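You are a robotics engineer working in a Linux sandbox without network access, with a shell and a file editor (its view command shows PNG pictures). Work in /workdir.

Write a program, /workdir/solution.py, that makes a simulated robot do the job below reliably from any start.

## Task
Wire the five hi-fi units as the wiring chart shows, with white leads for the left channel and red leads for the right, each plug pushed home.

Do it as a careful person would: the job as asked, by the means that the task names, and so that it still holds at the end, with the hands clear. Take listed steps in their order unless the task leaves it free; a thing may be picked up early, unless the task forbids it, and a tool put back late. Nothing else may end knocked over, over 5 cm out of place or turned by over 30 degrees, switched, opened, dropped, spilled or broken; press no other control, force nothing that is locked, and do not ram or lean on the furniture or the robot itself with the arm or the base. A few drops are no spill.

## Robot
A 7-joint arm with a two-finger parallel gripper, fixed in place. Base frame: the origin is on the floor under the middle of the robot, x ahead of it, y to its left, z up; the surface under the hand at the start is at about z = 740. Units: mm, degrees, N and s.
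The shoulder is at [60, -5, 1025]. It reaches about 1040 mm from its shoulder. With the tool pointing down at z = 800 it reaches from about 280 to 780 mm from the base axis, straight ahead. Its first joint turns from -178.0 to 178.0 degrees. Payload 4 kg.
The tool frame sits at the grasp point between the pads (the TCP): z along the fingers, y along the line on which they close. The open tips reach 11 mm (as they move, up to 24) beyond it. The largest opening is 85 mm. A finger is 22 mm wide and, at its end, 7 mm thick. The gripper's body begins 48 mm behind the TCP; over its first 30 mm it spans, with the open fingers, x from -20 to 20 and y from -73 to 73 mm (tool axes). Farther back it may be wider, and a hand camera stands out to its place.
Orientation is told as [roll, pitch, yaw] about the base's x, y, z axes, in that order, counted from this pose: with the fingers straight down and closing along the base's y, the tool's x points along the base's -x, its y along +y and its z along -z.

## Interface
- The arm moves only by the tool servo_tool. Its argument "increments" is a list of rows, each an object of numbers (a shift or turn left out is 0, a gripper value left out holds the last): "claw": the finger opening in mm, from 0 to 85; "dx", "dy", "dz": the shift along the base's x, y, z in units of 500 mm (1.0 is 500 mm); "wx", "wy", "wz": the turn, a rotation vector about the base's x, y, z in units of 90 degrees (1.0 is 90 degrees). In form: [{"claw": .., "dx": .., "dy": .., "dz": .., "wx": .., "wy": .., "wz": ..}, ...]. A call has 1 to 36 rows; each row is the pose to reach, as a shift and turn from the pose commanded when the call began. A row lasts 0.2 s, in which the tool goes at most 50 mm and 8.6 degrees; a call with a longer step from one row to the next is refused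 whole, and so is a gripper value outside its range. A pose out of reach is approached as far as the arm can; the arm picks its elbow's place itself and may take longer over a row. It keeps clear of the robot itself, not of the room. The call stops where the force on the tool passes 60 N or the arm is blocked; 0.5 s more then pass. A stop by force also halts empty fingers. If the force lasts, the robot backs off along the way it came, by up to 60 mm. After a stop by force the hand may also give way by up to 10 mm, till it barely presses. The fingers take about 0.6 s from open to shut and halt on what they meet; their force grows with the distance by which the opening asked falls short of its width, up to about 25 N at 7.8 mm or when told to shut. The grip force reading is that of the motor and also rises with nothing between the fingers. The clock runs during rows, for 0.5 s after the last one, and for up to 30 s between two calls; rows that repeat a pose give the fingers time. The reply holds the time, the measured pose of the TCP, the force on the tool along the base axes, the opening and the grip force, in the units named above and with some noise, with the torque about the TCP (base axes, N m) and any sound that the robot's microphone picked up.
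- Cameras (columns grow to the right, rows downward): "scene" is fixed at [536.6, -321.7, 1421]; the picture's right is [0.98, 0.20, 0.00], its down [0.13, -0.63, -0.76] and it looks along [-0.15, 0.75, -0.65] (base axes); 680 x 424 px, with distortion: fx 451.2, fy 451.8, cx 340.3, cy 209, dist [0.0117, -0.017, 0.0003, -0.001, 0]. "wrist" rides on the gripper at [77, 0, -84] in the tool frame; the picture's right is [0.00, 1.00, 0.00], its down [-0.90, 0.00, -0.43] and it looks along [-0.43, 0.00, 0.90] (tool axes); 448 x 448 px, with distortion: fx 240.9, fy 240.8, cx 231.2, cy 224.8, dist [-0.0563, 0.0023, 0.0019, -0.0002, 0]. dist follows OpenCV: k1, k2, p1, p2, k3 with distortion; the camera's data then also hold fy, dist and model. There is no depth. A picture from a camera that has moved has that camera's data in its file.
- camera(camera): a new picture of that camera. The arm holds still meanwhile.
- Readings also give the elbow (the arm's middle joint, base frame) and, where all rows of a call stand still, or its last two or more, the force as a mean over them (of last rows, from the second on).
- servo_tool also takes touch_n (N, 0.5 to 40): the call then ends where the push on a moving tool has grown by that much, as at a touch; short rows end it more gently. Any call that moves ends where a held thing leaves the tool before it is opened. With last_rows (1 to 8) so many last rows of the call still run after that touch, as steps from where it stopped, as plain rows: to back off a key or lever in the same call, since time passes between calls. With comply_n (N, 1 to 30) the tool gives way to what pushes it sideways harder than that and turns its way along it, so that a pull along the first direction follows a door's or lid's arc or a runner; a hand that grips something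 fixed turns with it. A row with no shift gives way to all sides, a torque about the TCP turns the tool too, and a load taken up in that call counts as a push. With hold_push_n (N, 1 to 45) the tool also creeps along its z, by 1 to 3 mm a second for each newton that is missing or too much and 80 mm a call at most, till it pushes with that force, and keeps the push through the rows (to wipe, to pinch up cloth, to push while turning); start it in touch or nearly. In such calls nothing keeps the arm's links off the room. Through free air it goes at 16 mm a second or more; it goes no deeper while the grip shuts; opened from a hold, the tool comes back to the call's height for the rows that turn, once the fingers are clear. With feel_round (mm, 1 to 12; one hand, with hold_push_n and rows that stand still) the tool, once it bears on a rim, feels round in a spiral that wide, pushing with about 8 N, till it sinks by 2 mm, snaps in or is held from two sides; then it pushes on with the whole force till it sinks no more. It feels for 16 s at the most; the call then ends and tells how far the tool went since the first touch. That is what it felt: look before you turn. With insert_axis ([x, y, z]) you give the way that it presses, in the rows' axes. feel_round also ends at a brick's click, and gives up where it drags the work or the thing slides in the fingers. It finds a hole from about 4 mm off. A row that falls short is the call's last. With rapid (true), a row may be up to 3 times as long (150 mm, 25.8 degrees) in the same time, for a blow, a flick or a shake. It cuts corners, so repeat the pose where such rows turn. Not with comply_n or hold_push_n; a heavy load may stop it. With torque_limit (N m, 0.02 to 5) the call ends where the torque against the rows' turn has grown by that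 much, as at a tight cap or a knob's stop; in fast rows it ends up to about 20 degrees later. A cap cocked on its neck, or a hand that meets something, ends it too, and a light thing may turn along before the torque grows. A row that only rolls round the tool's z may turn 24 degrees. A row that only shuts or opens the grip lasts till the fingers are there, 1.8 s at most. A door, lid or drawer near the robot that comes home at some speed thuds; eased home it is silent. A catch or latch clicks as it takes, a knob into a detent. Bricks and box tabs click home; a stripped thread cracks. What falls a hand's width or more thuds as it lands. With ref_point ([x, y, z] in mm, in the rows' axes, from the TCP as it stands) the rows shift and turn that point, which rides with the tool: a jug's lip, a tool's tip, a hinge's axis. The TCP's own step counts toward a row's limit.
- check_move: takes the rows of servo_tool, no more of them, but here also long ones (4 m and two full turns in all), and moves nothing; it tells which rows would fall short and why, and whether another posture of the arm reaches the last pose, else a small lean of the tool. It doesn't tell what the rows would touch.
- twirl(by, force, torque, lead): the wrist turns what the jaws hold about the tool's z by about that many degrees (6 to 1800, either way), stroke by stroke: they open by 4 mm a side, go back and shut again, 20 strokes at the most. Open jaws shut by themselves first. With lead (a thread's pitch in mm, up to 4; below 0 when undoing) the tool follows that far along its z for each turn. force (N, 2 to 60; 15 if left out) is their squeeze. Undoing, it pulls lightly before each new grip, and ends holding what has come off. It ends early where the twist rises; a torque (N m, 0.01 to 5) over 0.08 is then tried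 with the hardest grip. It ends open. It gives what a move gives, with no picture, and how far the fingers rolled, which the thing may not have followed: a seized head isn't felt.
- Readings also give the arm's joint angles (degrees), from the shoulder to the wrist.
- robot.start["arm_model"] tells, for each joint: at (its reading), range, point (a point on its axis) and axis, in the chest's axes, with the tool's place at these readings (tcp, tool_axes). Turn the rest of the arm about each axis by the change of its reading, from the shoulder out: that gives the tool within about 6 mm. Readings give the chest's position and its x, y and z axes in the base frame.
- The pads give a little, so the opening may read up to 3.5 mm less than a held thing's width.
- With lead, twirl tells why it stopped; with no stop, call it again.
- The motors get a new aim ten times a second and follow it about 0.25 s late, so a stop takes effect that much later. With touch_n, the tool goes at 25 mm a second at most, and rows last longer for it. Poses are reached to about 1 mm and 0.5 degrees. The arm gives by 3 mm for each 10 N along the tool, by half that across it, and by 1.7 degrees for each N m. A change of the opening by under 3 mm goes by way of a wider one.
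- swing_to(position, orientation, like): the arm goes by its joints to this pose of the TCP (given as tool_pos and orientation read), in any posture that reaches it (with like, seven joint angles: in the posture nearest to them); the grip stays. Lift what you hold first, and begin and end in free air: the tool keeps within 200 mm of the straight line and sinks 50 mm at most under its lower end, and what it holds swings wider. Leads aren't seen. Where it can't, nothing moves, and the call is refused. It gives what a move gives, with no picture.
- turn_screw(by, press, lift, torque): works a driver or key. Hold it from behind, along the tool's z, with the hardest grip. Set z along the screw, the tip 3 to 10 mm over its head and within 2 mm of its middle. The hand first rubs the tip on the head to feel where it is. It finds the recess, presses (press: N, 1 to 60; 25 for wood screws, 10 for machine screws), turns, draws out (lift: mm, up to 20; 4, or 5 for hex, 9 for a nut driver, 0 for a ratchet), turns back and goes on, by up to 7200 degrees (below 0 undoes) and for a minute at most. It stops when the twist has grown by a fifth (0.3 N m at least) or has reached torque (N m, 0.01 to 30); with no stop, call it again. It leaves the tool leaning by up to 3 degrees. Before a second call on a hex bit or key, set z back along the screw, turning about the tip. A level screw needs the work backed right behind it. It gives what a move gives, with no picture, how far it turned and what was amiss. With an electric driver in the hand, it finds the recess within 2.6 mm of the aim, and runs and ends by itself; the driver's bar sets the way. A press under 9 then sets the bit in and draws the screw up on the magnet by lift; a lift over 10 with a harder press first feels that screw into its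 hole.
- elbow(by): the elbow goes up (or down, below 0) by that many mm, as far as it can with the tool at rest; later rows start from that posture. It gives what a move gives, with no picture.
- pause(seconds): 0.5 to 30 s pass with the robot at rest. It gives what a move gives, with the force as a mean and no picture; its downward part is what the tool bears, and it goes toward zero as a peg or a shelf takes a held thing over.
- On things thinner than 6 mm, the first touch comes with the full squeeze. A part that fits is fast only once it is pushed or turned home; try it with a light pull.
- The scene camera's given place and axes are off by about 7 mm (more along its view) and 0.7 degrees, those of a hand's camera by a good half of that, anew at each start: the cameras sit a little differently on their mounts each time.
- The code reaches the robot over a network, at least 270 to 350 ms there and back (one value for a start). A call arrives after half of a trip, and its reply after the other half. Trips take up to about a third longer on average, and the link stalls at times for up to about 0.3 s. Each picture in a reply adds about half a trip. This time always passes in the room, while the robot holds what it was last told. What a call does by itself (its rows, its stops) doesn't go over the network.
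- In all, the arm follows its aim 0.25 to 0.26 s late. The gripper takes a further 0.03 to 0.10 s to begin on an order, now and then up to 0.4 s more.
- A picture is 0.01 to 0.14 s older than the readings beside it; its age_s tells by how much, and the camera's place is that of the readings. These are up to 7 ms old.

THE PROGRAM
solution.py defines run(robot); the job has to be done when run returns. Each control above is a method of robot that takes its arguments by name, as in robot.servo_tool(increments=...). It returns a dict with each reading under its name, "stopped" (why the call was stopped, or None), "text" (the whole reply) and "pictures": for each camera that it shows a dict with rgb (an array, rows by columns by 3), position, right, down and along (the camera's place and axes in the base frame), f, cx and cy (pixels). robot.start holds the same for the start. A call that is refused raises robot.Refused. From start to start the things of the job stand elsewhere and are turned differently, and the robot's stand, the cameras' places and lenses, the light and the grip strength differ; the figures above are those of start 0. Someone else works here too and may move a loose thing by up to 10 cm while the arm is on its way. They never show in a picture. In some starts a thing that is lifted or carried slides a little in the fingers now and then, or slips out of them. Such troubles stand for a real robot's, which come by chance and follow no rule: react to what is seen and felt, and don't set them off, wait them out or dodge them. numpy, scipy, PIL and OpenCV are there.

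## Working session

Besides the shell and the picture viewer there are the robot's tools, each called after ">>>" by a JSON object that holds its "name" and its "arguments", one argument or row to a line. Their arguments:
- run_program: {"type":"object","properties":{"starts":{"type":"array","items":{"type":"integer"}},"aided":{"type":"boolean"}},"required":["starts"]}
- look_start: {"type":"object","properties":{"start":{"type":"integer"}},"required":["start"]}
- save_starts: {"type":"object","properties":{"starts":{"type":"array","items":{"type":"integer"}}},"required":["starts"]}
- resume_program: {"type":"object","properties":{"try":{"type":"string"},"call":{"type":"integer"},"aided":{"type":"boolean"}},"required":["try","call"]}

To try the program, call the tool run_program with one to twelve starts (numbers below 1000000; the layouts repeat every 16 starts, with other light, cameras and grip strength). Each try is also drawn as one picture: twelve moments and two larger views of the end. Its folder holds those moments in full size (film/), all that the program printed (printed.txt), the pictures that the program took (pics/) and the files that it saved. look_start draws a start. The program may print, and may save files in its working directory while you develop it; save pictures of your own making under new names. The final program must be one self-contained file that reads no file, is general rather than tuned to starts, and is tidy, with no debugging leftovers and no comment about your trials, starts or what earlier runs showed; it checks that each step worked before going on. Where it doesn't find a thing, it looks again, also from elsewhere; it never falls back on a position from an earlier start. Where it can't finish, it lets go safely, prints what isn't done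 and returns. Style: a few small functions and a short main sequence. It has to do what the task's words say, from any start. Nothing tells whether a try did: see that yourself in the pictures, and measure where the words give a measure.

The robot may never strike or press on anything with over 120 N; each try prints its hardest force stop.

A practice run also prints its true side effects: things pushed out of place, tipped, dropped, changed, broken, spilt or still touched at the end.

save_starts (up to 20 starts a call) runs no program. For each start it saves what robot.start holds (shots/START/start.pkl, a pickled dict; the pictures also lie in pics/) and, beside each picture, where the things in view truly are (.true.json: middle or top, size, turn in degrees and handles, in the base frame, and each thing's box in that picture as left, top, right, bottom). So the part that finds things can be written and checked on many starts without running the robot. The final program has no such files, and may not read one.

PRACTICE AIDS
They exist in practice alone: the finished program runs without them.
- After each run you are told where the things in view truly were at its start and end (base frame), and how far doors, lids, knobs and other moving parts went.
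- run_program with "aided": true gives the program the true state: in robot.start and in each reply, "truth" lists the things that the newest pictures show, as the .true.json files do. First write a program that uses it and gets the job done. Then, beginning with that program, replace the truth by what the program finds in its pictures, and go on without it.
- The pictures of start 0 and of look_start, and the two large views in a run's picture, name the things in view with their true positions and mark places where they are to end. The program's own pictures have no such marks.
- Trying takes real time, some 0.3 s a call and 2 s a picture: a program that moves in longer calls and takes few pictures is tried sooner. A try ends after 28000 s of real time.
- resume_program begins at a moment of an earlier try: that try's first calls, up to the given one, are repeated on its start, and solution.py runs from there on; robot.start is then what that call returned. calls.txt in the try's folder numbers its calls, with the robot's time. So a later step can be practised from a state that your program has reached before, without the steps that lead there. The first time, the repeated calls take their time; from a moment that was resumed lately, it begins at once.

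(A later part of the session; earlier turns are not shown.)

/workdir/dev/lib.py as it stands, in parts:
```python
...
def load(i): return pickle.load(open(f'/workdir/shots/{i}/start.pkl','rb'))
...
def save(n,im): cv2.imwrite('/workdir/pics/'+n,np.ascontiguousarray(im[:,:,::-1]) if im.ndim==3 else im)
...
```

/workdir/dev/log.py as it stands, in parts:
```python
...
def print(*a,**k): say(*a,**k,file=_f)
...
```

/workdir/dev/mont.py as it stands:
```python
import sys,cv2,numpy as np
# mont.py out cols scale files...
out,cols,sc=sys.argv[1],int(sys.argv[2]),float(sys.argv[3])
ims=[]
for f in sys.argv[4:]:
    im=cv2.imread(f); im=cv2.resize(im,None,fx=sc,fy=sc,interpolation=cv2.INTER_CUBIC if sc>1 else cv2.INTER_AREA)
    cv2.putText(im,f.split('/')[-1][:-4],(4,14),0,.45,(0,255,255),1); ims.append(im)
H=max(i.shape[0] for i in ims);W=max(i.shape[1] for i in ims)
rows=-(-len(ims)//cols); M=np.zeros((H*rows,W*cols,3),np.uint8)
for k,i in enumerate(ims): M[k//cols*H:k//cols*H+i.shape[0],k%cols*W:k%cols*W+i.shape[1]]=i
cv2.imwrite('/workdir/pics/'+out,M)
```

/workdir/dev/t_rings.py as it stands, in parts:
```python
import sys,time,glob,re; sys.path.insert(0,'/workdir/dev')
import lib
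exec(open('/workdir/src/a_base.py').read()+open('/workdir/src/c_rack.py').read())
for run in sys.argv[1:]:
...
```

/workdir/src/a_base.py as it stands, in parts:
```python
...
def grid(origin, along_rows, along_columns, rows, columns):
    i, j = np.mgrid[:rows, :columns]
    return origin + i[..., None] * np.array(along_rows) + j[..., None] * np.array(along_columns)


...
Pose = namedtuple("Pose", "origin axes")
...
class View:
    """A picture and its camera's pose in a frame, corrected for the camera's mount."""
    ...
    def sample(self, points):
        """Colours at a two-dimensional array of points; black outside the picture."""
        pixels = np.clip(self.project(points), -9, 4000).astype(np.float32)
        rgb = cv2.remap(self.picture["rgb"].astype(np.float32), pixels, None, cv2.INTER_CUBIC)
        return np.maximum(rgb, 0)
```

>>> {"name": "run_program", "arguments": {
  "starts": [1,2,3,4,6,7,9,11,12,13,15]
}}

```text
start 1: the program ran to its end; ended at 87 s after 50 calls; force stops 0; side effects: none; picture: runs/009_start1/film.png
truly, at the start (base frame, mm): white jack lead middle [340.0, 245.0, 743.0]; white jack plug middle [424.0, 337.0, 747.0], turned 128.0 degrees; white jack plug middle [449.0, 306.0, 747.0], turned 128.0 degrees; red jack lead middle [430.0, 208.0, 743.0]; red jack plug middle [504.0, 308.0, 747.0], turned 134.0 degrees; red jack plug middle [532.0, 279.0, 747.0], turned 134.0 degrees; white jack lead middle [186.0, 297.0, 743.0]; white jack plug middle [265.0, 394.0, 747.0], turned 131.0 degrees; white jack plug middle [292.0, 364.0, 747.0], turned 131.0 degrees; red jack lead middle [307.0, 349.0, 743.0]; red jack plug middle [373.0, 457.0, 747.0], turned 124.0 degrees; red jack plug middle [395.0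, 423.0, 747.0], turned 124.0 degrees; white jack lead middle [514.0, 149.0, 744.0]; white jack plug middle [578.0, 263.0, 747.0], turned 143.0 degrees; white jack plug middle [602.0, 227.0, 747.0], turned 144.0 degrees; red jack lead middle [540.0, 102.0, 744.0]
truly, at the end (base frame, mm): white jack lead middle [340.0, 245.0, 743.0]; white jack plug middle [424.0, 337.0, 747.0], turned 128.0 degrees; white jack plug middle [449.0, 306.0, 747.0], turned 128.0 degrees; red jack lead middle [430.0, 208.0, 743.0]; red jack plug middle [504.0, 308.0, 747.0], turned 134.0 degrees; red jack plug middle [532.0, 279.0, 747.0], turned 134.0 degrees; white jack lead middle [186.0, 297.0, 743.0]; white jack plug middle [265.0, 394.0, 747.0], turned 131.0 degrees; white jack plug middle [292.0, 364.0, 747.0], turned 131.0 degrees; red jack lead middle [307.0, 349.0, 743.0]; red jack plug middle [373.0, 457.0, 747.0], turned 124.0 degrees; red jack plug middle [395.0, 423.0, 747.0], turned 124.0 degrees; white jack lead middle [514.0, 149.0, 744.0]; white jack plug middle [578.0, 263.0, 747.0], turned 143.0 degrees; white jack plug middle [602.0, 227.0, 747.0], turned 144.0 degrees; red jack lead middle [540.0, 102.0, 744.0]
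RACK [595.5 308.4   0. ] 44.97 mount [ 2.51 -0.28 -0.81 -0.74  0.28  0.11] z 775.2

start 2: the program ran to its end; ended at 92 s after 50 calls; force stops 0; side effects: none; picture: runs/009_start2/film.png
truly, at the start (base frame, mm): white jack lead middle [357.0, -96.0, 743.0]; white jack plug middle [478.0, -66.0, 747.0], turned 95.0 degrees; white jack plug middle [481.0, -106.0, 747.0], turned 95.0 degrees; red jack lead middle [405.0, -167.0, 743.0]; red jack plug middle [527.0, -144.0, 747.0], turned 91.0 degrees; red jack plug middle [528.0, -184.0, 747.0], turned 91.0 degrees; white jack lead middle [338.0, 118.0, 743.0]; white jack plug middle [463.0, 116.0, 747.0], turned 79.0 degrees; white jack plug middle [455.0, 76.0, 747.0], turned 79.0 degrees; red jack lead middle [404.0, -31.0, 743.0]; red jack plug middle [513.0, 28.0, 747.0], turned 109.0 degrees; red jack plug middle [526.0, -10.0, 747.0], turned 109.0 degrees; white jack lead middle [369.0, -236.0, 743.0]; white jack plug middle [492.0, -216.0, 747.0], turned 90.0 degrees; white jack plug middle [492.0, -256.0, 747.0], turned 90.0 degrees; red jack lead middle [391.0, -296.0, 743.0]
truly, at the end (base frame, mm): white jack lead middle [357.0, -96.0, 743.0]; white jack plug middle [478.0, -66.0, 747.0], turned 95.0 degrees; white jack plug middle [481.0, -106.0, 747.0], turned 95.0 degrees; red jack lead middle [405.0, -167.0, 743.0]; red jack plug middle [527.0, -144.0, 747.0], turned 91.0 degrees; red jack plug middle [528.0, -184.0, 747.0], turned 91.0 degrees; white jack lead middle [338.0, 118.0, 743.0]; white jack plug middle [463.0, 116.0, 747.0], turned 79.0 degrees; white jack plug middle [455.0, 76.0, 747.0], turned 79.0 degrees; red jack lead middle [404.0, -31.0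, 743.0]; red jack plug middle [513.0, 28.0, 747.0], turned 109.0 degrees; red jack plug middle [526.0, -10.0, 747.0], turned 109.0 degrees; white jack lead middle [369.0, -236.0, 743.0]; white jack plug middle [492.0, -216.0, 747.0], turned 90.0 degrees; white jack plug middle [492.0, -256.0, 747.0], turned 90.0 degrees; red jack lead middle [391.0, -296.0, 743.0]
RACK [ 590.5 -202.9    0. ] 0.02 mount [ 2.73 -3.15  4.87 -0.07  0.05  0.12] z 775.6

start 3: the program ran to its end; ended at 71 s after 47 calls; force stops 0; side effects: none; picture: runs/009_start3/film.png
truly, at the start (base frame, mm): white jack lead middle [304.0, 32.0, 743.0]; white jack plug middle [427.0, 48.0, 747.0], turned 89.0 degrees; white jack plug middle [426.0, 8.0, 747.0], turned 88.0 degrees; red jack lead middle [285.0, -55.0, 743.0]; red jack plug middle [407.0, -32.0, 747.0], turned 91.0 degrees; red jack plug middle [408.0, -73.0, 747.0], turned 91.0 degrees; white jack lead middle [338.0, 169.0, 743.0]; white jack plug middle [443.0, 236.0, 747.0], turned 114.0 degrees; white jack plug middle [459.0, 199.0, 747.0], turned 111.0 degrees; red jack lead middle [301.0, 51.0, 748.0]; red jack plug middle [409.0, 108.0, 747.0], turned -61.0 degrees; red jack plug middle [420.0, 63.0, 747.0], turned -88.0 degrees; white jack lead middle [330.0, -138.0, 743.0]; white jack plug middle [451.0, -108.0, 747.0], turned 95.0 degrees; white jack plug middle [454.0, -148.0, 747.0], turned 95.0 degrees; red jack lead middle [296.0, -238.0, 743.0]
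truly, at the end (base frame, mm): white jack lead middle [304.0, 32.0, 743.0]; white jack plug middle [427.0, 48.0, 747.0], turned 89.0 degrees; white jack plug middle [426.0, 8.0, 747.0], turned 88.0 degrees; red jack lead middle [285.0, -55.0, 743.0]; red jack plug middle [407.0, -32.0, 747.0], turned 91.0 degrees; red jack plug middle [408.0, -73.0, 747.0], turned 91.0 degrees; white jack lead middle [338.0, 169.0, 743.0]; white jack plug middle [443.0, 236.0, 747.0], turned 114.0 degrees; white jack plug middle [459.0, 199.0, 747.0], turned 111.0 degrees; red jack lead middle [301.0, 51.0, 748.0]; red jack plug middle [409.0, 108.0, 747.0], turned -61.0 degrees; red jack plug middle [420.0, 63.0, 747.0], turned -88.0 degrees; white jack lead middle [330.0, -138.0, 743.0]; white jack plug middle [451.0, -108.0, 747.0], turned 95.0 degrees; white jack plug middle [454.0, -148.0, 747.0], turned 95.0 degrees; red jack lead middle [296.0, -238.0, 743.0]
RACK [ 541.1 -101.     0. ] 0.03 mount [ 0.   -1.57 -7.47  0.24  0.24  0.09] z 776.28

start 4: the program ran to its end; ended at 73 s after 47 calls; force stops 0; side effects: none; picture: runs/009_start4/film.png
truly, at the start (base frame, mm): white jack lead middle [281.0, 297.0, 743.0]; white jack plug middle [347.0, 403.0, 747.0], turned 139.0 degrees; white jack plug middle [377.0, 377.0, 747.0], turned 139.0 degrees; red jack lead middle [367.0, 271.0, 743.0]; red jack plug middle [436.0, 374.0, 747.0], turned 137.0 degrees; red jack plug middle [466.0, 346.0, 747.0], turned 137.0 degrees; white jack lead middle [96.0, 425.0, 743.0]; white jack plug middle [208.0, 478.0, 747.0], turned 106.0 degrees; white jack plug middle [219.0, 439.0, 747.0], turned 106.0 degrees; red jack lead middle [233.0, 413.0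, 743.0]; red jack plug middle [293.0, 524.0, 747.0], turned 133.0 degrees; red jack plug middle [321.0, 495.0, 747.0], turned 133.0 degrees; white jack lead middle [402.0, 205.0, 743.0]; white jack plug middle [475.0, 306.0, 747.0], turned 135.0 degrees; white jack plug middle [503.0, 277.0, 747.0], turned 135.0 degrees; red jack lead middle [473.0, 195.0, 743.0]
truly, at the end (base frame, mm): white jack lead middle [281.0, 297.0, 743.0]; white jack plug middle [347.0, 403.0, 747.0], turned 139.0 degrees; white jack plug middle [377.0, 377.0, 747.0], turned 139.0 degrees; red jack lead middle [367.0, 271.0, 743.0]; red jack plug middle [436.0, 374.0, 747.0], turned 137.0 degrees; red jack plug middle [466.0, 346.0, 747.0], turned 137.0 degrees; white jack lead middle [96.0, 425.0, 743.0]; white jack plug middle [208.0, 478.0, 747.0], turned 106.0 degrees; white jack plug middle [219.0, 439.0, 747.0], turned 106.0 degrees; red jack lead middle [233.0, 413.0, 743.0]; red jack plug middle [293.0, 524.0, 747.0], turned 133.0 degrees; red jack plug middle [321.0, 495.0, 747.0], turned 133.0 degrees; white jack lead middle [402.0, 205.0, 743.0]; white jack plug middle [475.0, 306.0, 747.0], turned 135.0 degrees; white jack plug middle [503.0, 277.0, 747.0], turned 135.0 degrees; red jack lead middle [473.0, 195.0, 743.0]
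RACK [524.1 381.2   0. ] 45.01 mount [-0.15  0.24  4.89 -0.07  0.07 -0.29] z 775.35

start 6: the program ran to its end; ended at 72 s after 47 calls; force stops 0; side effects: none; picture: runs/009_start6/film.png
truly, at the start (base frame, mm): white jack lead middle [392.0, -130.0, 743.0]; white jack plug middle [515.0, -117.0, 747.0], turned 87.0 degrees; white jack plug middle [513.0, -157.0, 747.0], turned 87.0 degrees; red jack lead middle [382.0, -210.0, 743.0]; red jack plug middle [505.0, -190.0, 747.0], turned 90.0 degrees; red jack plug middle [505.0, -230.0, 747.0], turned 90.0 degrees; white jack lead middle [332.0, -23.0, 745.0]; white jack plug middle [429.0, 62.0, 747.0], turned 127.0 degrees; white jack plug middle [444.0, 18.0, 747.0], turned 123.0 degrees; red jack lead middle [415.0, 11.0, 743.0]; red jack plug middle [539.0, 15.0, 747.0], turned 82.0 degrees; red jack plug middle [534.0, -24.0, 747.0], turned 83.0 degrees; white jack lead middle [342.0, -289.0, 743.0]; white jack plug middle [465.0, -277.0, 747.0], turned 86.0 degrees; white jack plug middle [463.0, -317.0, 747.0], turned 86.0 degrees; red jack lead middle [393.0, -372.0, 743.0]
truly, at the end (base frame, mm): white jack lead middle [392.0, -130.0, 743.0]; white jack plug middle [515.0, -117.0, 747.0], turned 87.0 degrees; white jack plug middle [513.0, -157.0, 747.0], turned 87.0 degrees; red jack lead middle [382.0, -210.0, 743.0]; red jack plug middle [505.0, -190.0, 747.0], turned 90.0 degrees; red jack plug middle [505.0, -230.0, 747.0], turned 90.0 degrees; white jack lead middle [332.0, -23.0, 745.0]; red jack lead middle [415.0, 11.0, 743.0]; red jack plug middle [539.0, 15.0, 747.0], turned 82.0 degrees; red jack plug middle [534.0, -24.0, 747.0], turned 83.0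 degrees; white jack lead middle [342.0, -289.0, 743.0]; white jack plug middle [465.0, -277.0, 747.0], turned 86.0 degrees; white jack plug middle [463.0, -317.0, 747.0], turned 86.0 degrees; red jack lead middle [393.0, -372.0, 743.0]; red jack plug middle [516.0, -355.0, 747.0], turned 89.0 degrees; red jack plug middle [515.0, -395.0, 747.0], turned 89.0 degrees
RACK [ 589.7 -254.     0. ] -0.0 mount [ 2.92 -1.5   4.63 -0.27  0.22  0.14] z 775.17

start 7: the program ran to its end; ended at 88 s after 50 calls; force stops 0; side effects: none; picture: runs/009_start7/film.png
truly, at the start (base frame, mm): white jack lead middle [309.0, -76.0, 743.0]; white jack plug middle [433.0, -64.0, 747.0], turned 87.0 degrees; white jack plug middle [430.0, -104.0, 747.0], turned 87.0 degrees; red jack lead middle [303.0, -144.0, 743.0]; red jack plug middle [427.0, -140.0, 747.0], turned 83.0 degrees; red jack plug middle [422.0, -180.0, 747.0], turned 83.0 degrees; white jack lead middle [347.0, 135.0, 743.0]; white jack plug middle [469.0, 110.0, 747.0], turned 69.0 degrees; white jack plug middle [455.0, 72.0, 747.0], turned 69.0 degrees; red jack lead middle [353.0, -3.0, 743.0]; red jack plug middle [474.0, 25.0, 747.0], turned 94.0 degrees; red jack plug middle [477.0, -15.0, 747.0], turned 94.0 degrees; white jack lead middle [345.0, -254.0, 743.0]; white jack plug middle [466.0, -222.0, 747.0], turned 95.0 degrees; white jack plug middle [470.0, -262.0, 747.0], turned 95.0 degrees; red jack lead middle [361.0, -330.0, 743.0]
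truly, at the end (base frame, mm): white jack lead middle [309.0, -76.0, 743.0]; white jack plug middle [433.0, -64.0, 747.0], turned 87.0 degrees; white jack plug middle [430.0, -104.0, 747.0], turned 87.0 degrees; red jack lead middle [303.0, -144.0, 743.0]; red jack plug middle [427.0, -140.0, 747.0], turned 83.0 degrees; red jack plug middle [422.0, -180.0, 747.0], turned 83.0 degrees; white jack lead middle [347.0, 135.0, 743.0]; white jack plug middle [469.0, 110.0, 747.0], turned 69.0 degrees; white jack plug middle [455.0, 72.0, 747.0], turned 69.0 degrees; red jack lead middle [353.0, -3.0, 743.0]; red jack plug middle [474.0, 25.0, 747.0], turned 94.0 degrees; red jack plug middle [477.0, -15.0, 747.0], turned 94.0 degrees; white jack lead middle [345.0, -254.0, 743.0]; white jack plug middle [466.0, -222.0, 747.0], turned 95.0 degrees; white jack plug middle [470.0, -262.0, 747.0], turned 95.0 degrees; red jack lead middle [361.0, -330.0, 743.0]
RACK [ 540.5 -201.     0. ] 0.01 mount [ 0.19 -3.92  2.81  0.03  0.27 -0.06] z 775.38

start 9: the program ran to its end; ended at 72 s after 47 calls; force stops 0; side effects: none; picture: runs/009_start9/film.png
truly, at the start (base frame, mm): white jack lead middle [284.0, -322.0, 743.0]; white jack plug middle [384.0, -395.0, 747.0], turned 44.0 degrees; white jack plug middle [355.0, -423.0, 747.0], turned 44.0 degrees; red jack lead middle [263.0, -404.0, 743.0]; red jack plug middle [354.0, -489.0, 747.0], turned 37.0 degrees; red jack plug middle [322.0, -514.0, 747.0], turned 37.0 degrees; white jack lead middle [550.0, -234.0, 743.0]; white jack plug middle [645.0, -318.0, 747.0], turned 30.0 degrees; white jack plug middle [610.0, -338.0, 747.0], turned 30.0 degrees; red jack lead middle [439.0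, -264.0, 743.0]; red jack plug middle [499.0, -373.0, 747.0], turned 19.0 degrees; red jack plug middle [461.0, -386.0, 747.0], turned 19.0 degrees; white jack lead middle [170.0, -449.0, 743.0]; white jack plug middle [272.0, -520.0, 747.0], turned 46.0 degrees; white jack plug middle [244.0, -549.0, 747.0], turned 46.0 degrees; red jack lead middle [114.0, -497.0, 743.0]
truly, at the end (base frame, mm): white jack lead middle [284.0, -322.0, 743.0]; white jack plug middle [384.0, -395.0, 747.0], turned 44.0 degrees; white jack plug middle [355.0, -423.0, 747.0], turned 44.0 degrees; red jack lead middle [263.0, -404.0, 743.0]; red jack plug middle [354.0, -489.0, 747.0], turned 37.0 degrees; red jack plug middle [322.0, -514.0, 747.0], turned 37.0 degrees; white jack lead middle [550.0, -234.0, 743.0]; white jack plug middle [645.0, -318.0, 747.0], turned 30.0 degrees; white jack plug middle [610.0, -338.0, 747.0], turned 30.0 degrees; red jack lead middle [439.0, -264.0, 743.0]; red jack plug middle [499.0, -373.0, 747.0], turned 19.0 degrees; red jack plug middle [461.0, -386.0, 747.0], turned 19.0 degrees; white jack lead middle [170.0, -449.0, 743.0]; white jack plug middle [272.0, -520.0, 747.0], turned 46.0 degrees; white jack plug middle [244.0, -549.0, 747.0], turned 46.0 degrees; red jack lead middle [114.0, -497.0, 743.0]
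RACK [ 350.7 -555.6    0. ] -45.02 mount [-4.04 -0.36 -7.81  0.04 -0.05 -0.2 ] z 775.52

start 11: the program ran to its end; ended at 90 s after 50 calls; force stops 0; side effects: none; picture: runs/009_start11/film.png
truly, at the start (base frame, mm): white jack lead middle [267.0, 361.0, 744.0]; white jack plug middle [344.0, 458.0, 747.0], turned 137.0 degrees; white jack plug middle [368.0, 431.0, 747.0], turned 133.0 degrees; red jack lead middle [365.0, 346.0, 743.0]; red jack plug middle [441.0, 445.0, 747.0], turned 133.0 degrees; red jack plug middle [468.0, 415.0, 747.0], turned 133.0 degrees; white jack lead middle [121.0, 542.0, 743.0]; white jack plug middle [220.0, 618.0, 747.0], turned 118.0 degrees; white jack plug middle [239.0, 582.0, 747.0], turned 118.0 degrees; red jack lead middle [249.0, 409.0, 744.0]; red jack plug middle [285.0, 527.0, 747.0], turned 153.0 degrees; red jack plug middle [322.0, 510.0, 747.0], turned 152.0 degrees; white jack lead middle [408.0, 257.0, 743.0]; white jack plug middle [469.0, 365.0, 747.0], turned 141.0 degrees; white jack plug middle [500.0, 340.0, 747.0], turned 141.0 degrees; red jack lead middle [463.0, 230.0, 743.0]
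truly, at the end (base frame, mm): white jack lead middle [267.0, 361.0, 744.0]; white jack plug middle [344.0, 458.0, 747.0], turned 137.0 degrees; white jack plug middle [368.0, 431.0, 747.0], turned 133.0 degrees; red jack lead middle [365.0, 346.0, 743.0]; red jack plug middle [441.0, 445.0, 747.0], turned 133.0 degrees; red jack plug middle [468.0, 415.0, 747.0], turned 133.0 degrees; white jack lead middle [121.0, 542.0, 743.0]; white jack plug middle [220.0, 618.0, 747.0], turned 118.0 degrees; white jack plug middle [239.0, 582.0, 747.0], turned 118.0 degrees; red jack lead middle [249.0, 409.0, 744.0]; red jack plug middle [285.0, 527.0, 747.0], turned 153.0 degrees; red jack plug middle [322.0, 510.0, 747.0], turned 152.0 degrees; white jack lead middle [408.0, 257.0, 743.0]; white jack plug middle [469.0, 365.0, 747.0], turned 141.0 degrees; white jack plug middle [500.0, 340.0, 747.0], turned 141.0 degrees; red jack lead middle [463.0, 230.0, 743.0]
RACK [525.9 450.9   0. ] 44.96 mount [ 2.82 -0.82  1.66  0.08  0.17  0.12] z 776.02

start 12: the program ran to its end; ended at 75 s after 47 calls; force stops 0; side effects: none; picture: runs/009_start12/film.png
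truly, at the start (base frame, mm): white jack lead middle [376.0, -92.0, 743.0]; white jack plug middle [497.0, -63.0, 747.0], turned 94.0 degrees; white jack plug middle [500.0, -103.0, 747.0], turned 94.0 degrees; red jack lead middle [369.0, -154.0, 743.0]; red jack plug middle [493.0, -139.0, 747.0], turned 87.0 degrees; red jack plug middle [491.0, -179.0, 747.0], turned 87.0 degrees; white jack lead middle [380.0, 65.0, 743.0]; white jack plug middle [488.0, 125.0, 747.0], turned 110.0 degrees; white jack plug middle [502.0, 87.0, 747.0], turned 110.0 degrees; red jack lead middle [329.0, 36.0, 744.0]; red jack plug middle [452.0, 38.0, 747.0], turned 85.0 degrees; red jack plug middle [448.0, -3.0, 747.0], turned 82.0 degrees; white jack lead middle [386.0, -226.0, 744.0]; white jack plug middle [510.0, -214.0, 747.0], turned 86.0 degrees; white jack plug middle [507.0, -254.0, 747.0], turned 82.0 degrees; red jack lead middle [424.0, -270.0, 743.0]
truly, at the end (base frame, mm): white jack lead middle [376.0, -92.0, 743.0]; white jack plug middle [497.0, -63.0, 747.0], turned 94.0 degrees; white jack plug middle [500.0, -103.0, 747.0], turned 94.0 degrees; red jack lead middle [369.0, -154.0, 743.0]; red jack plug middle [493.0, -139.0, 747.0], turned 87.0 degrees; red jack plug middle [491.0, -179.0, 747.0], turned 87.0 degrees; white jack lead middle [380.0, 65.0, 743.0]; white jack plug middle [488.0, 125.0, 747.0], turned 110.0 degrees; white jack plug middle [502.0, 87.0, 747.0], turned 110.0 degrees; red jack lead middle [329.0, 36.0, 744.0]; red jack plug middle [452.0, 38.0, 747.0], turned 85.0 degrees; red jack plug middle [448.0, -3.0, 747.0], turned 82.0 degrees; white jack lead middle [386.0, -226.0, 744.0]; white jack plug middle [510.0, -214.0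, 747.0], turned 86.0 degrees; white jack plug middle [507.0, -254.0, 747.0], turned 82.0 degrees; red jack lead middle [424.0, -270.0, 743.0]
RACK [ 589.8 -196.     0. ] 0.01 mount [-5.7  -0.67 -2.9  -0.19  0.24 -0.21] z 775.23

start 13: the program ran to its end; ended at 73 s after 47 calls; force stops 0; side effects: none; picture: runs/009_start13/film.png
truly, at the start (base frame, mm): white jack lead middle [385.0, 25.0, 743.0]; white jack plug middle [509.0, 36.0, 747.0], turned 86.0 degrees; white jack plug middle [506.0, -4.0, 747.0], turned 86.0 degrees; red jack lead middle [395.0, -44.0, 743.0]; red jack plug middle [519.0, -41.0, 747.0], turned 82.0 degrees; red jack plug middle [513.0, -81.0, 747.0], turned 82.0 degrees; white jack lead middle [429.0, 160.0, 743.0]; white jack plug middle [527.0, 238.0, 747.0], turned 119.0 degrees; white jack plug middle [545.0, 202.0, 747.0], turned 119.0 degrees; red jack lead middle [352.0, 159.0, 745.0]; red jack plug middle [473.0, 128.0, 747.0], turned 65.0 degrees; red jack plug middle [456.0, 91.0, 747.0], turned 66.0 degrees; white jack lead middle [389.0, -142.0, 743.0]; white jack plug middle [512.0, -122.0, 747.0], turned 90.0 degrees; white jack plug middle [512.0, -162.0, 747.0], turned 90.0 degrees; red jack lead middle [366.0, -224.0, 745.0]
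truly, at the end (base frame, mm): white jack lead middle [385.0, 25.0, 743.0]; white jack plug middle [509.0, 36.0, 747.0], turned 86.0 degrees; white jack plug middle [506.0, -4.0, 747.0], turned 86.0 degrees; red jack lead middle [395.0, -44.0, 743.0]; red jack plug middle [519.0, -41.0, 747.0], turned 82.0 degrees; red jack plug middle [513.0, -81.0, 747.0], turned 82.0 degrees; white jack lead middle [429.0, 160.0, 743.0]; white jack plug middle [527.0, 238.0, 747.0], turned 119.0 degrees; white jack plug middle [545.0, 202.0, 747.0], turned 119.0 degrees; red jack lead middle [352.0, 159.0, 745.0]; red jack plug middle [473.0, 128.0, 747.0], turned 65.0 degrees; red jack plug middle [456.0, 91.0, 747.0], turned 66.0 degrees; white jack lead middle [389.0, -142.0, 743.0]; white jack plug middle [512.0, -122.0, 747.0], turned 90.0 degrees; white jack plug middle [512.0, -162.0, 747.0], turned 90.0 degrees; red jack lead middle [366.0, -224.0, 745.0]
RACK [590.5 -98.    0. ] -0.03 mount [-1.21  1.79 -2.03 -0.03 -0.22 -0.17] z 775.9

start 15: the program ran to its end; ended at 89 s after 50 calls; force stops 0; side effects: none; picture: runs/009_start15/film.png
truly, at the start (base frame, mm): white jack lead middle [275.0, -5.0, 743.0]; white jack plug middle [403.0, -6.0, 747.0], turned 87.0 degrees; white jack plug middle [389.0, -41.0, 747.0], turned 81.0 degrees; red jack lead middle [337.0, -94.0, 743.0]; red jack plug middle [460.0, -91.0, 747.0], turned 84.0 degrees; red jack plug middle [457.0, -132.0, 747.0], turned 79.0 degrees; white jack lead middle [375.0, 120.0, 743.0]; white jack plug middle [494.0, 158.0, 747.0], turned 98.0 degrees; white jack plug middle [499.0, 118.0, 747.0], turned 98.0 degrees; red jack lead middle [383.0, 28.0, 743.0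]; red jack plug middle [504.0, 39.0, 747.0], turned 91.0 degrees; red jack plug middle [505.0, -1.0, 747.0], turned 91.0 degrees; white jack lead middle [330.0, -205.0, 743.0]; white jack plug middle [451.0, -174.0, 747.0], turned 95.0 degrees; white jack plug middle [454.0, -214.0, 747.0], turned 95.0 degrees; red jack lead middle [337.0, -283.0, 743.0]
truly, at the end (base frame, mm): white jack lead middle [275.0, -5.0, 743.0]; white jack plug middle [403.0, -6.0, 747.0], turned 87.0 degrees; white jack plug middle [389.0, -41.0, 747.0], turned 81.0 degrees; red jack lead middle [337.0, -94.0, 743.0]; red jack plug middle [460.0, -91.0, 747.0], turned 84.0 degrees; red jack plug middle [457.0, -132.0, 747.0], turned 79.0 degrees; white jack lead middle [375.0, 120.0, 743.0]; white jack plug middle [494.0, 158.0, 747.0], turned 98.0 degrees; white jack plug middle [499.0, 118.0, 747.0], turned 98.0 degrees; red jack lead middle [383.0, 28.0, 743.0]; red jack plug middle [504.0, 39.0, 747.0], turned 91.0 degrees; red jack plug middle [505.0, -1.0, 747.0], turned 91.0 degrees; white jack lead middle [330.0, -205.0, 743.0]; white jack plug middle [451.0, -174.0, 747.0], turned 95.0 degrees; white jack plug middle [454.0, -214.0, 747.0], turned 95.0 degrees; red jack lead middle [337.0, -283.0, 743.0]
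RACK [ 540.1 -150.     0. ] 0.01 mount [ 0.2   1.84 -5.65 -0.4  -0.19 -0.1 ] z 775.33
```

```bash
cd /workdir && cat > dev/mos.py <<'E'
import sys,pickle,glob; sys.path.insert(0,'/workdir/dev')
import lib
exec(open('/workdir/src/a_base.py').read())
def data(run):
    d=pickle.load(open(f'/workdir/runs/{run}/d.pkl','rb')); fr=Pose(*d['frame'])
    return d,[View(p,fr,d['mount']) for p in d['V']]
RUNS=sorted(r.split('/')[-2] for r in glob.glob('/workdir/runs/00[789]*/d.pkl'))
if __name__=='__main__':
    ims=[]
    for run in sys.argv[1:]:
        d,V=data(run)
        G=grid([30,560,744.],[-1,0,0],[0,-1,0],390,1060)
        near=np.argmin([abs(G[...,1]-v.eye[1]) for v in V[:3]],0)
        im=np.choose(near[...,None],[v.sample(G) for v in V[:3]]).clip(0,255).astype(np.uint8).copy()
        cv2.putText(im,run,(4,14),0,.5,(255,255,0),1); ims.append(im)
    lib.save('m.png',np.vstack(ims))
E
python3 dev/mos.py 009_start3 009_start6 009_start9 009_start13
```

```text
(no output)
```

View /workdir/pics/m.png

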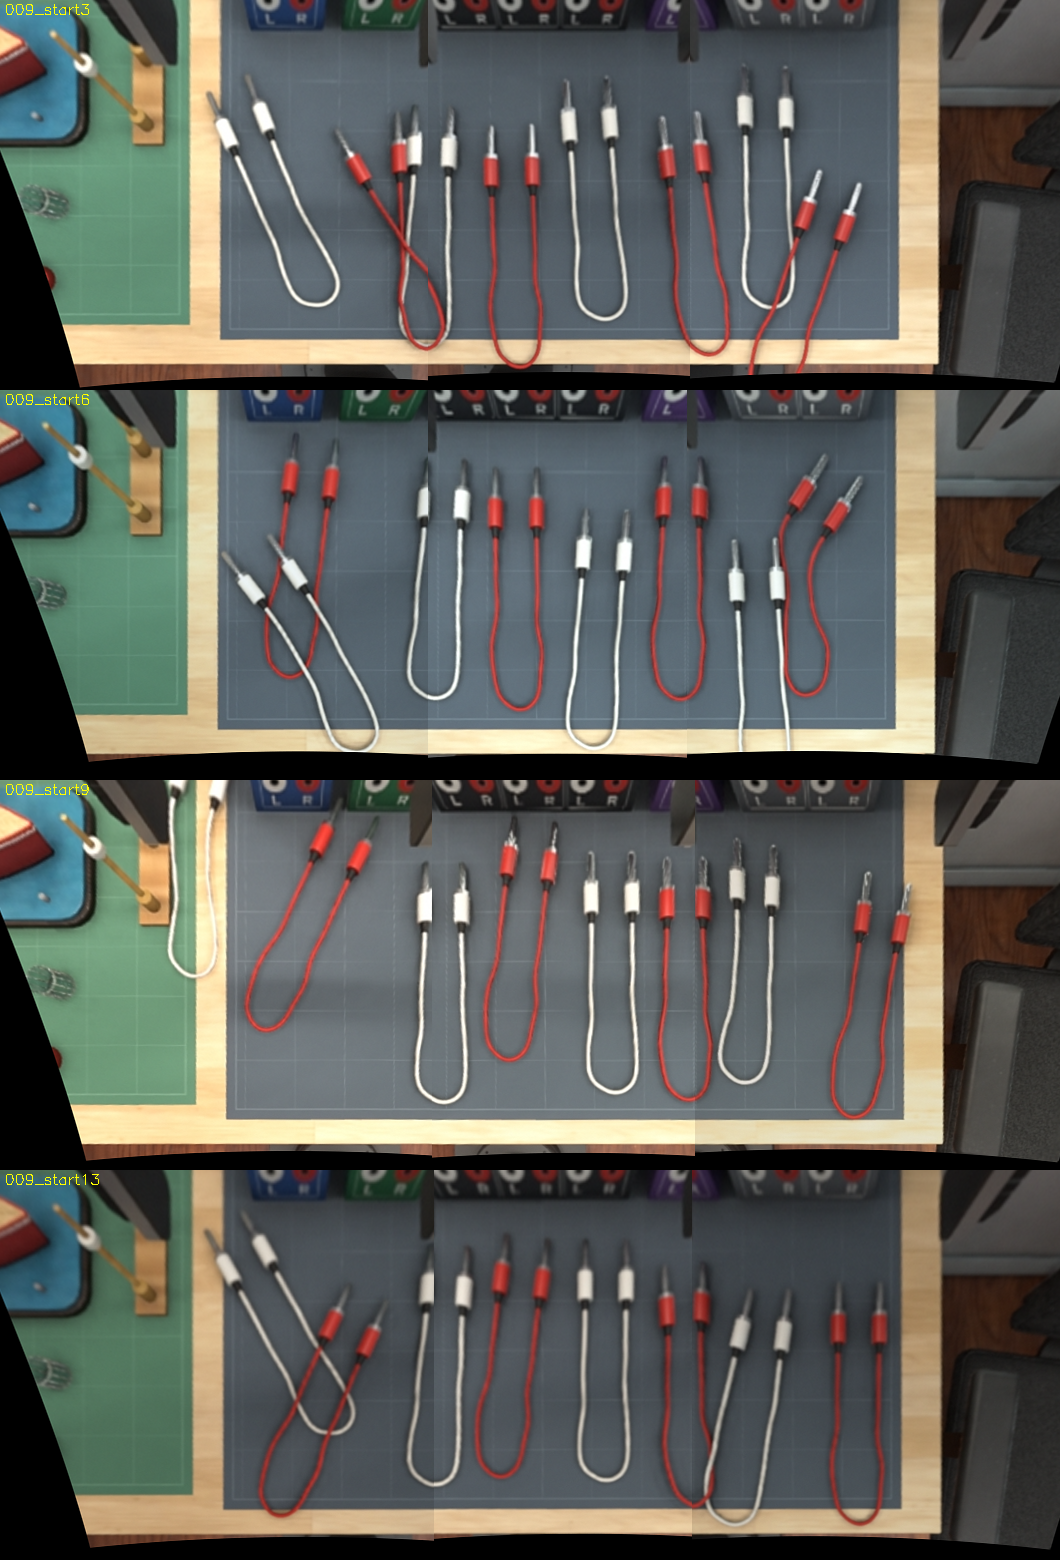

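```bash
cd /workdir && ls runs/004_start5/pics/*wrist.png | tr '\n' ' '; python3 dev/mont.py m.png 3 1 $(ls runs/004_start5/pics/*wrist.png | tail -n +2 | head -6)
```

```text
runs/004_start5/pics/000_wrist.png runs/004_start5/pics/002_wrist.png runs/004_start5/pics/005_wrist.png runs/004_start5/pics/010_wrist.png runs/004_start5/pics/012_wrist.png runs/004_start5/pics/014_wrist.png runs/004_start5/pics/023_wrist.png runs/004_start5/pics/032_wrist.png runs/004_start5/pics/045_wrist.png runs/004_start5/pics/049_wrist.png runs/004_start5/pics/052_wrist.png runs/004_start5/pics/054_wrist.png runs/004_start5/pics/056_wrist.png 
```

View /workdir/pics/m.png

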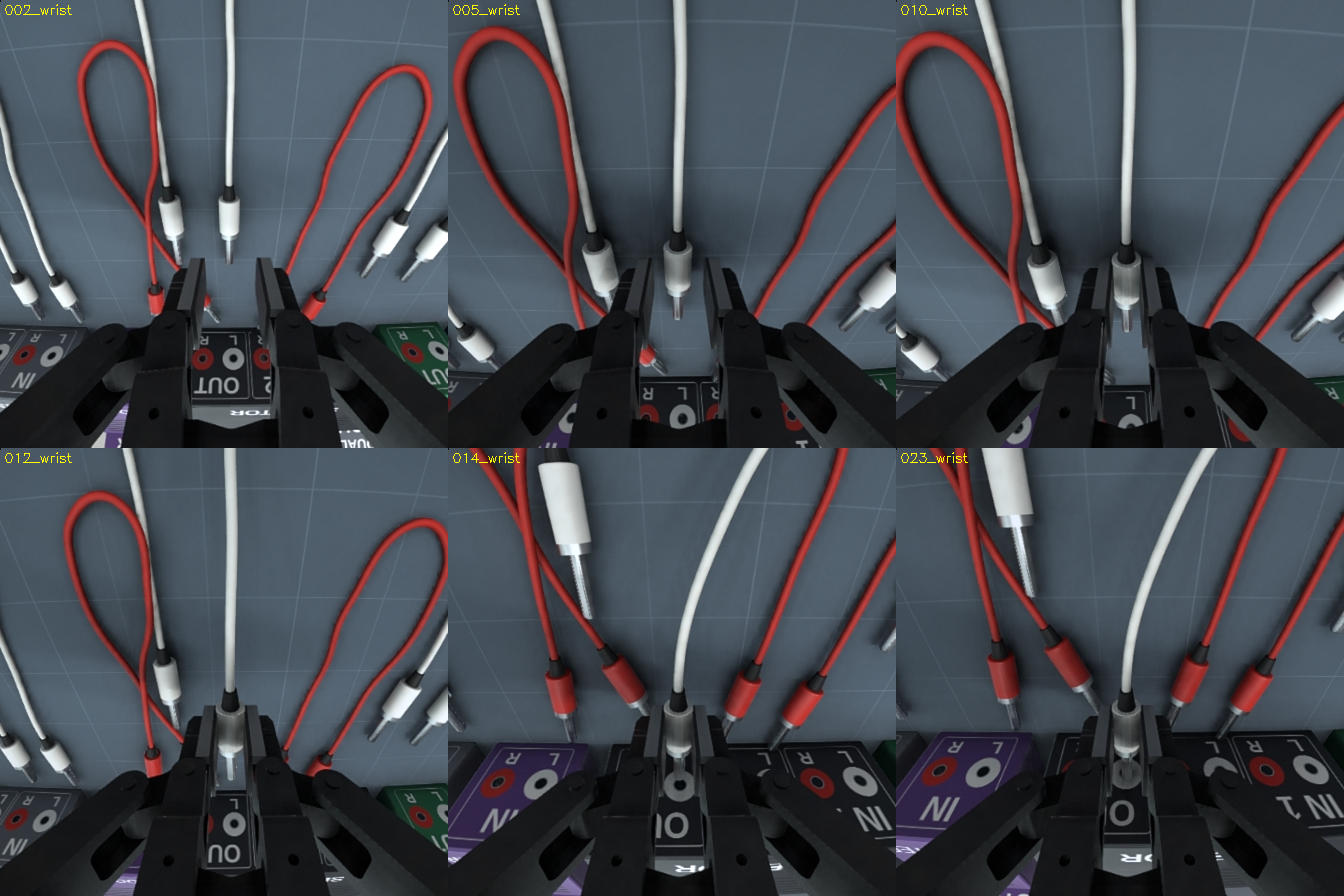

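```bash
cd /workdir && cat > dev/t_col.py <<'E'
import sys; sys.path.insert(0,'/workdir/dev')
from mos import *
for run in RUNS:
    d,V=data(run); v=V[1]
    im=v.sample(grid([-40,200,744.],[-1,0,0],[0,-1,0],250,400))
    P=im.reshape(-1,3); mat=np.median(P,0); m=P.min(1); w=P[m>np.percentile(m,98)].mean(0); r=P[:,0]-P[:,1]; r=P[r>np.percentile(r,98)].mean(0)
    wood=np.median(V[2].sample(grid([-150,365,740.],[-1,0,0],[0,-1,0],100,15)).reshape(-1,3),0)
    green=np.median(V[2].sample(grid([-150,420,740.],[-1,0,0],[0,-1,0],100,35)).reshape(-1,3),0)
    print(run,*[x.astype(int) for x in (mat,w,r,wood,green)],(mat/w).round(2),(wood/w).round(2))
E
python3 dev/t_col.py
```

```text
007_start0 [81 91 98] [230 233 224] [174  63  58] [208 185 143] [ 84 129 103] [0.36 0.39 0.44] [0.91 0.79 0.64]
008_start10 [70 74 78] [192 190 179] [154  51  46] [210 180 135] [ 80 117  92] [0.37 0.39 0.44] [1.09 0.95 0.76]
008_start14 [113 118 125] [255 254 251] [226  81  75] [254 241 191] [118 168 136] [0.44 0.47 0.5 ] [1.   0.95 0.76]
009_start1 [83 86 88] [240 230 212] [179  58  51] [229 188 138] [ 85 119  91] [0.35 0.37 0.41] [0.95 0.82 0.65]
009_start11 [82 90 97] [213 221 218] [178  61  55] [225 210 167] [ 97 144 117] [0.39 0.41 0.45] [1.06 0.95 0.76]
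009_start12 [ 75  87 102] [221 228 231] [165  63  63] [211 190 158] [ 78 123 108] [0.34 0.38 0.44] [0.96 0.83 0.68]
009_start13 [78 82 87] [218 211 200] [168  58  53] [210 176 133] [ 79 114  91] [0.36 0.39 0.44] [0.96 0.83 0.67]
009_start15 [ 88  95 100] [248 249 239] [195  67  60] [240 213 163] [ 92 137 109] [0.35 0.38 0.42] [0.97 0.86 0.68]
009_start2 [84 88 95] [233 225 216] [181  61  57] [233 195 150] [ 88 127 103] [0.36 0.39 0.44] [1.   0.87 0.7 ]
009_start3 [82 89 96] [234 233 225] [188  72  68] [254 222 173] [ 98 144 117] [0.35 0.38 0.43] [1.08 0.96 0.77]
009_start4 [77 85 92] [229 231 221] [168  57  52] [220 193 148] [ 83 124 100] [0.34 0.37 0.42] [0.96 0.83 0.67]
009_start6 [ 92 104 114] [249 253 251] [196  71  66] [228 213 170] [ 91 138 114] [0.37 0.41 0.46] [0.92 0.84 0.68]
009_start7 [76 87 98] [219 224 220] [170  62  59] [211 188 150] [ 80 124 103] [0.35 0.39 0.44] [0.96 0.84 0.68]
009_start9 [107 111 115] [256 254 245] [215  81  72] [254 233 182] [112 156 122] [0.42 0.44 0.47] [0.99 0.92 0.74]
```

```bash
cd /workdir && cat > dev/mos2.py <<'E'
import sys; sys.path.insert(0,'/workdir/dev')
from mos import *
ims=[]
for run in sys.argv[1:]:
    d,V=data(run)
    G=grid([70,480,744.],[-1.3,0,0],[0,-1.3,0],325,700)
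    near=np.argmin([abs(G[...,1]-v.eye[1]) for v in V[:3]],0)
    im=np.choose(near[...,None],[v.sample(G) for v in V[:3]]).clip(0,255).astype(np.uint8).copy()
    cv2.putText(im,run,(4,14),0,.5,(255,255,0),1); ims.append(im)
lib.save('m.png',np.vstack([np.hstack(ims[i:i+2]) for i in range(0,len(ims),2)]))
E
python3 dev/mos2.py 008_start14 008_start10 009_start4 009_start12 009_start11 009_start15 009_start1 009_start7
```

```text
(no output)
```

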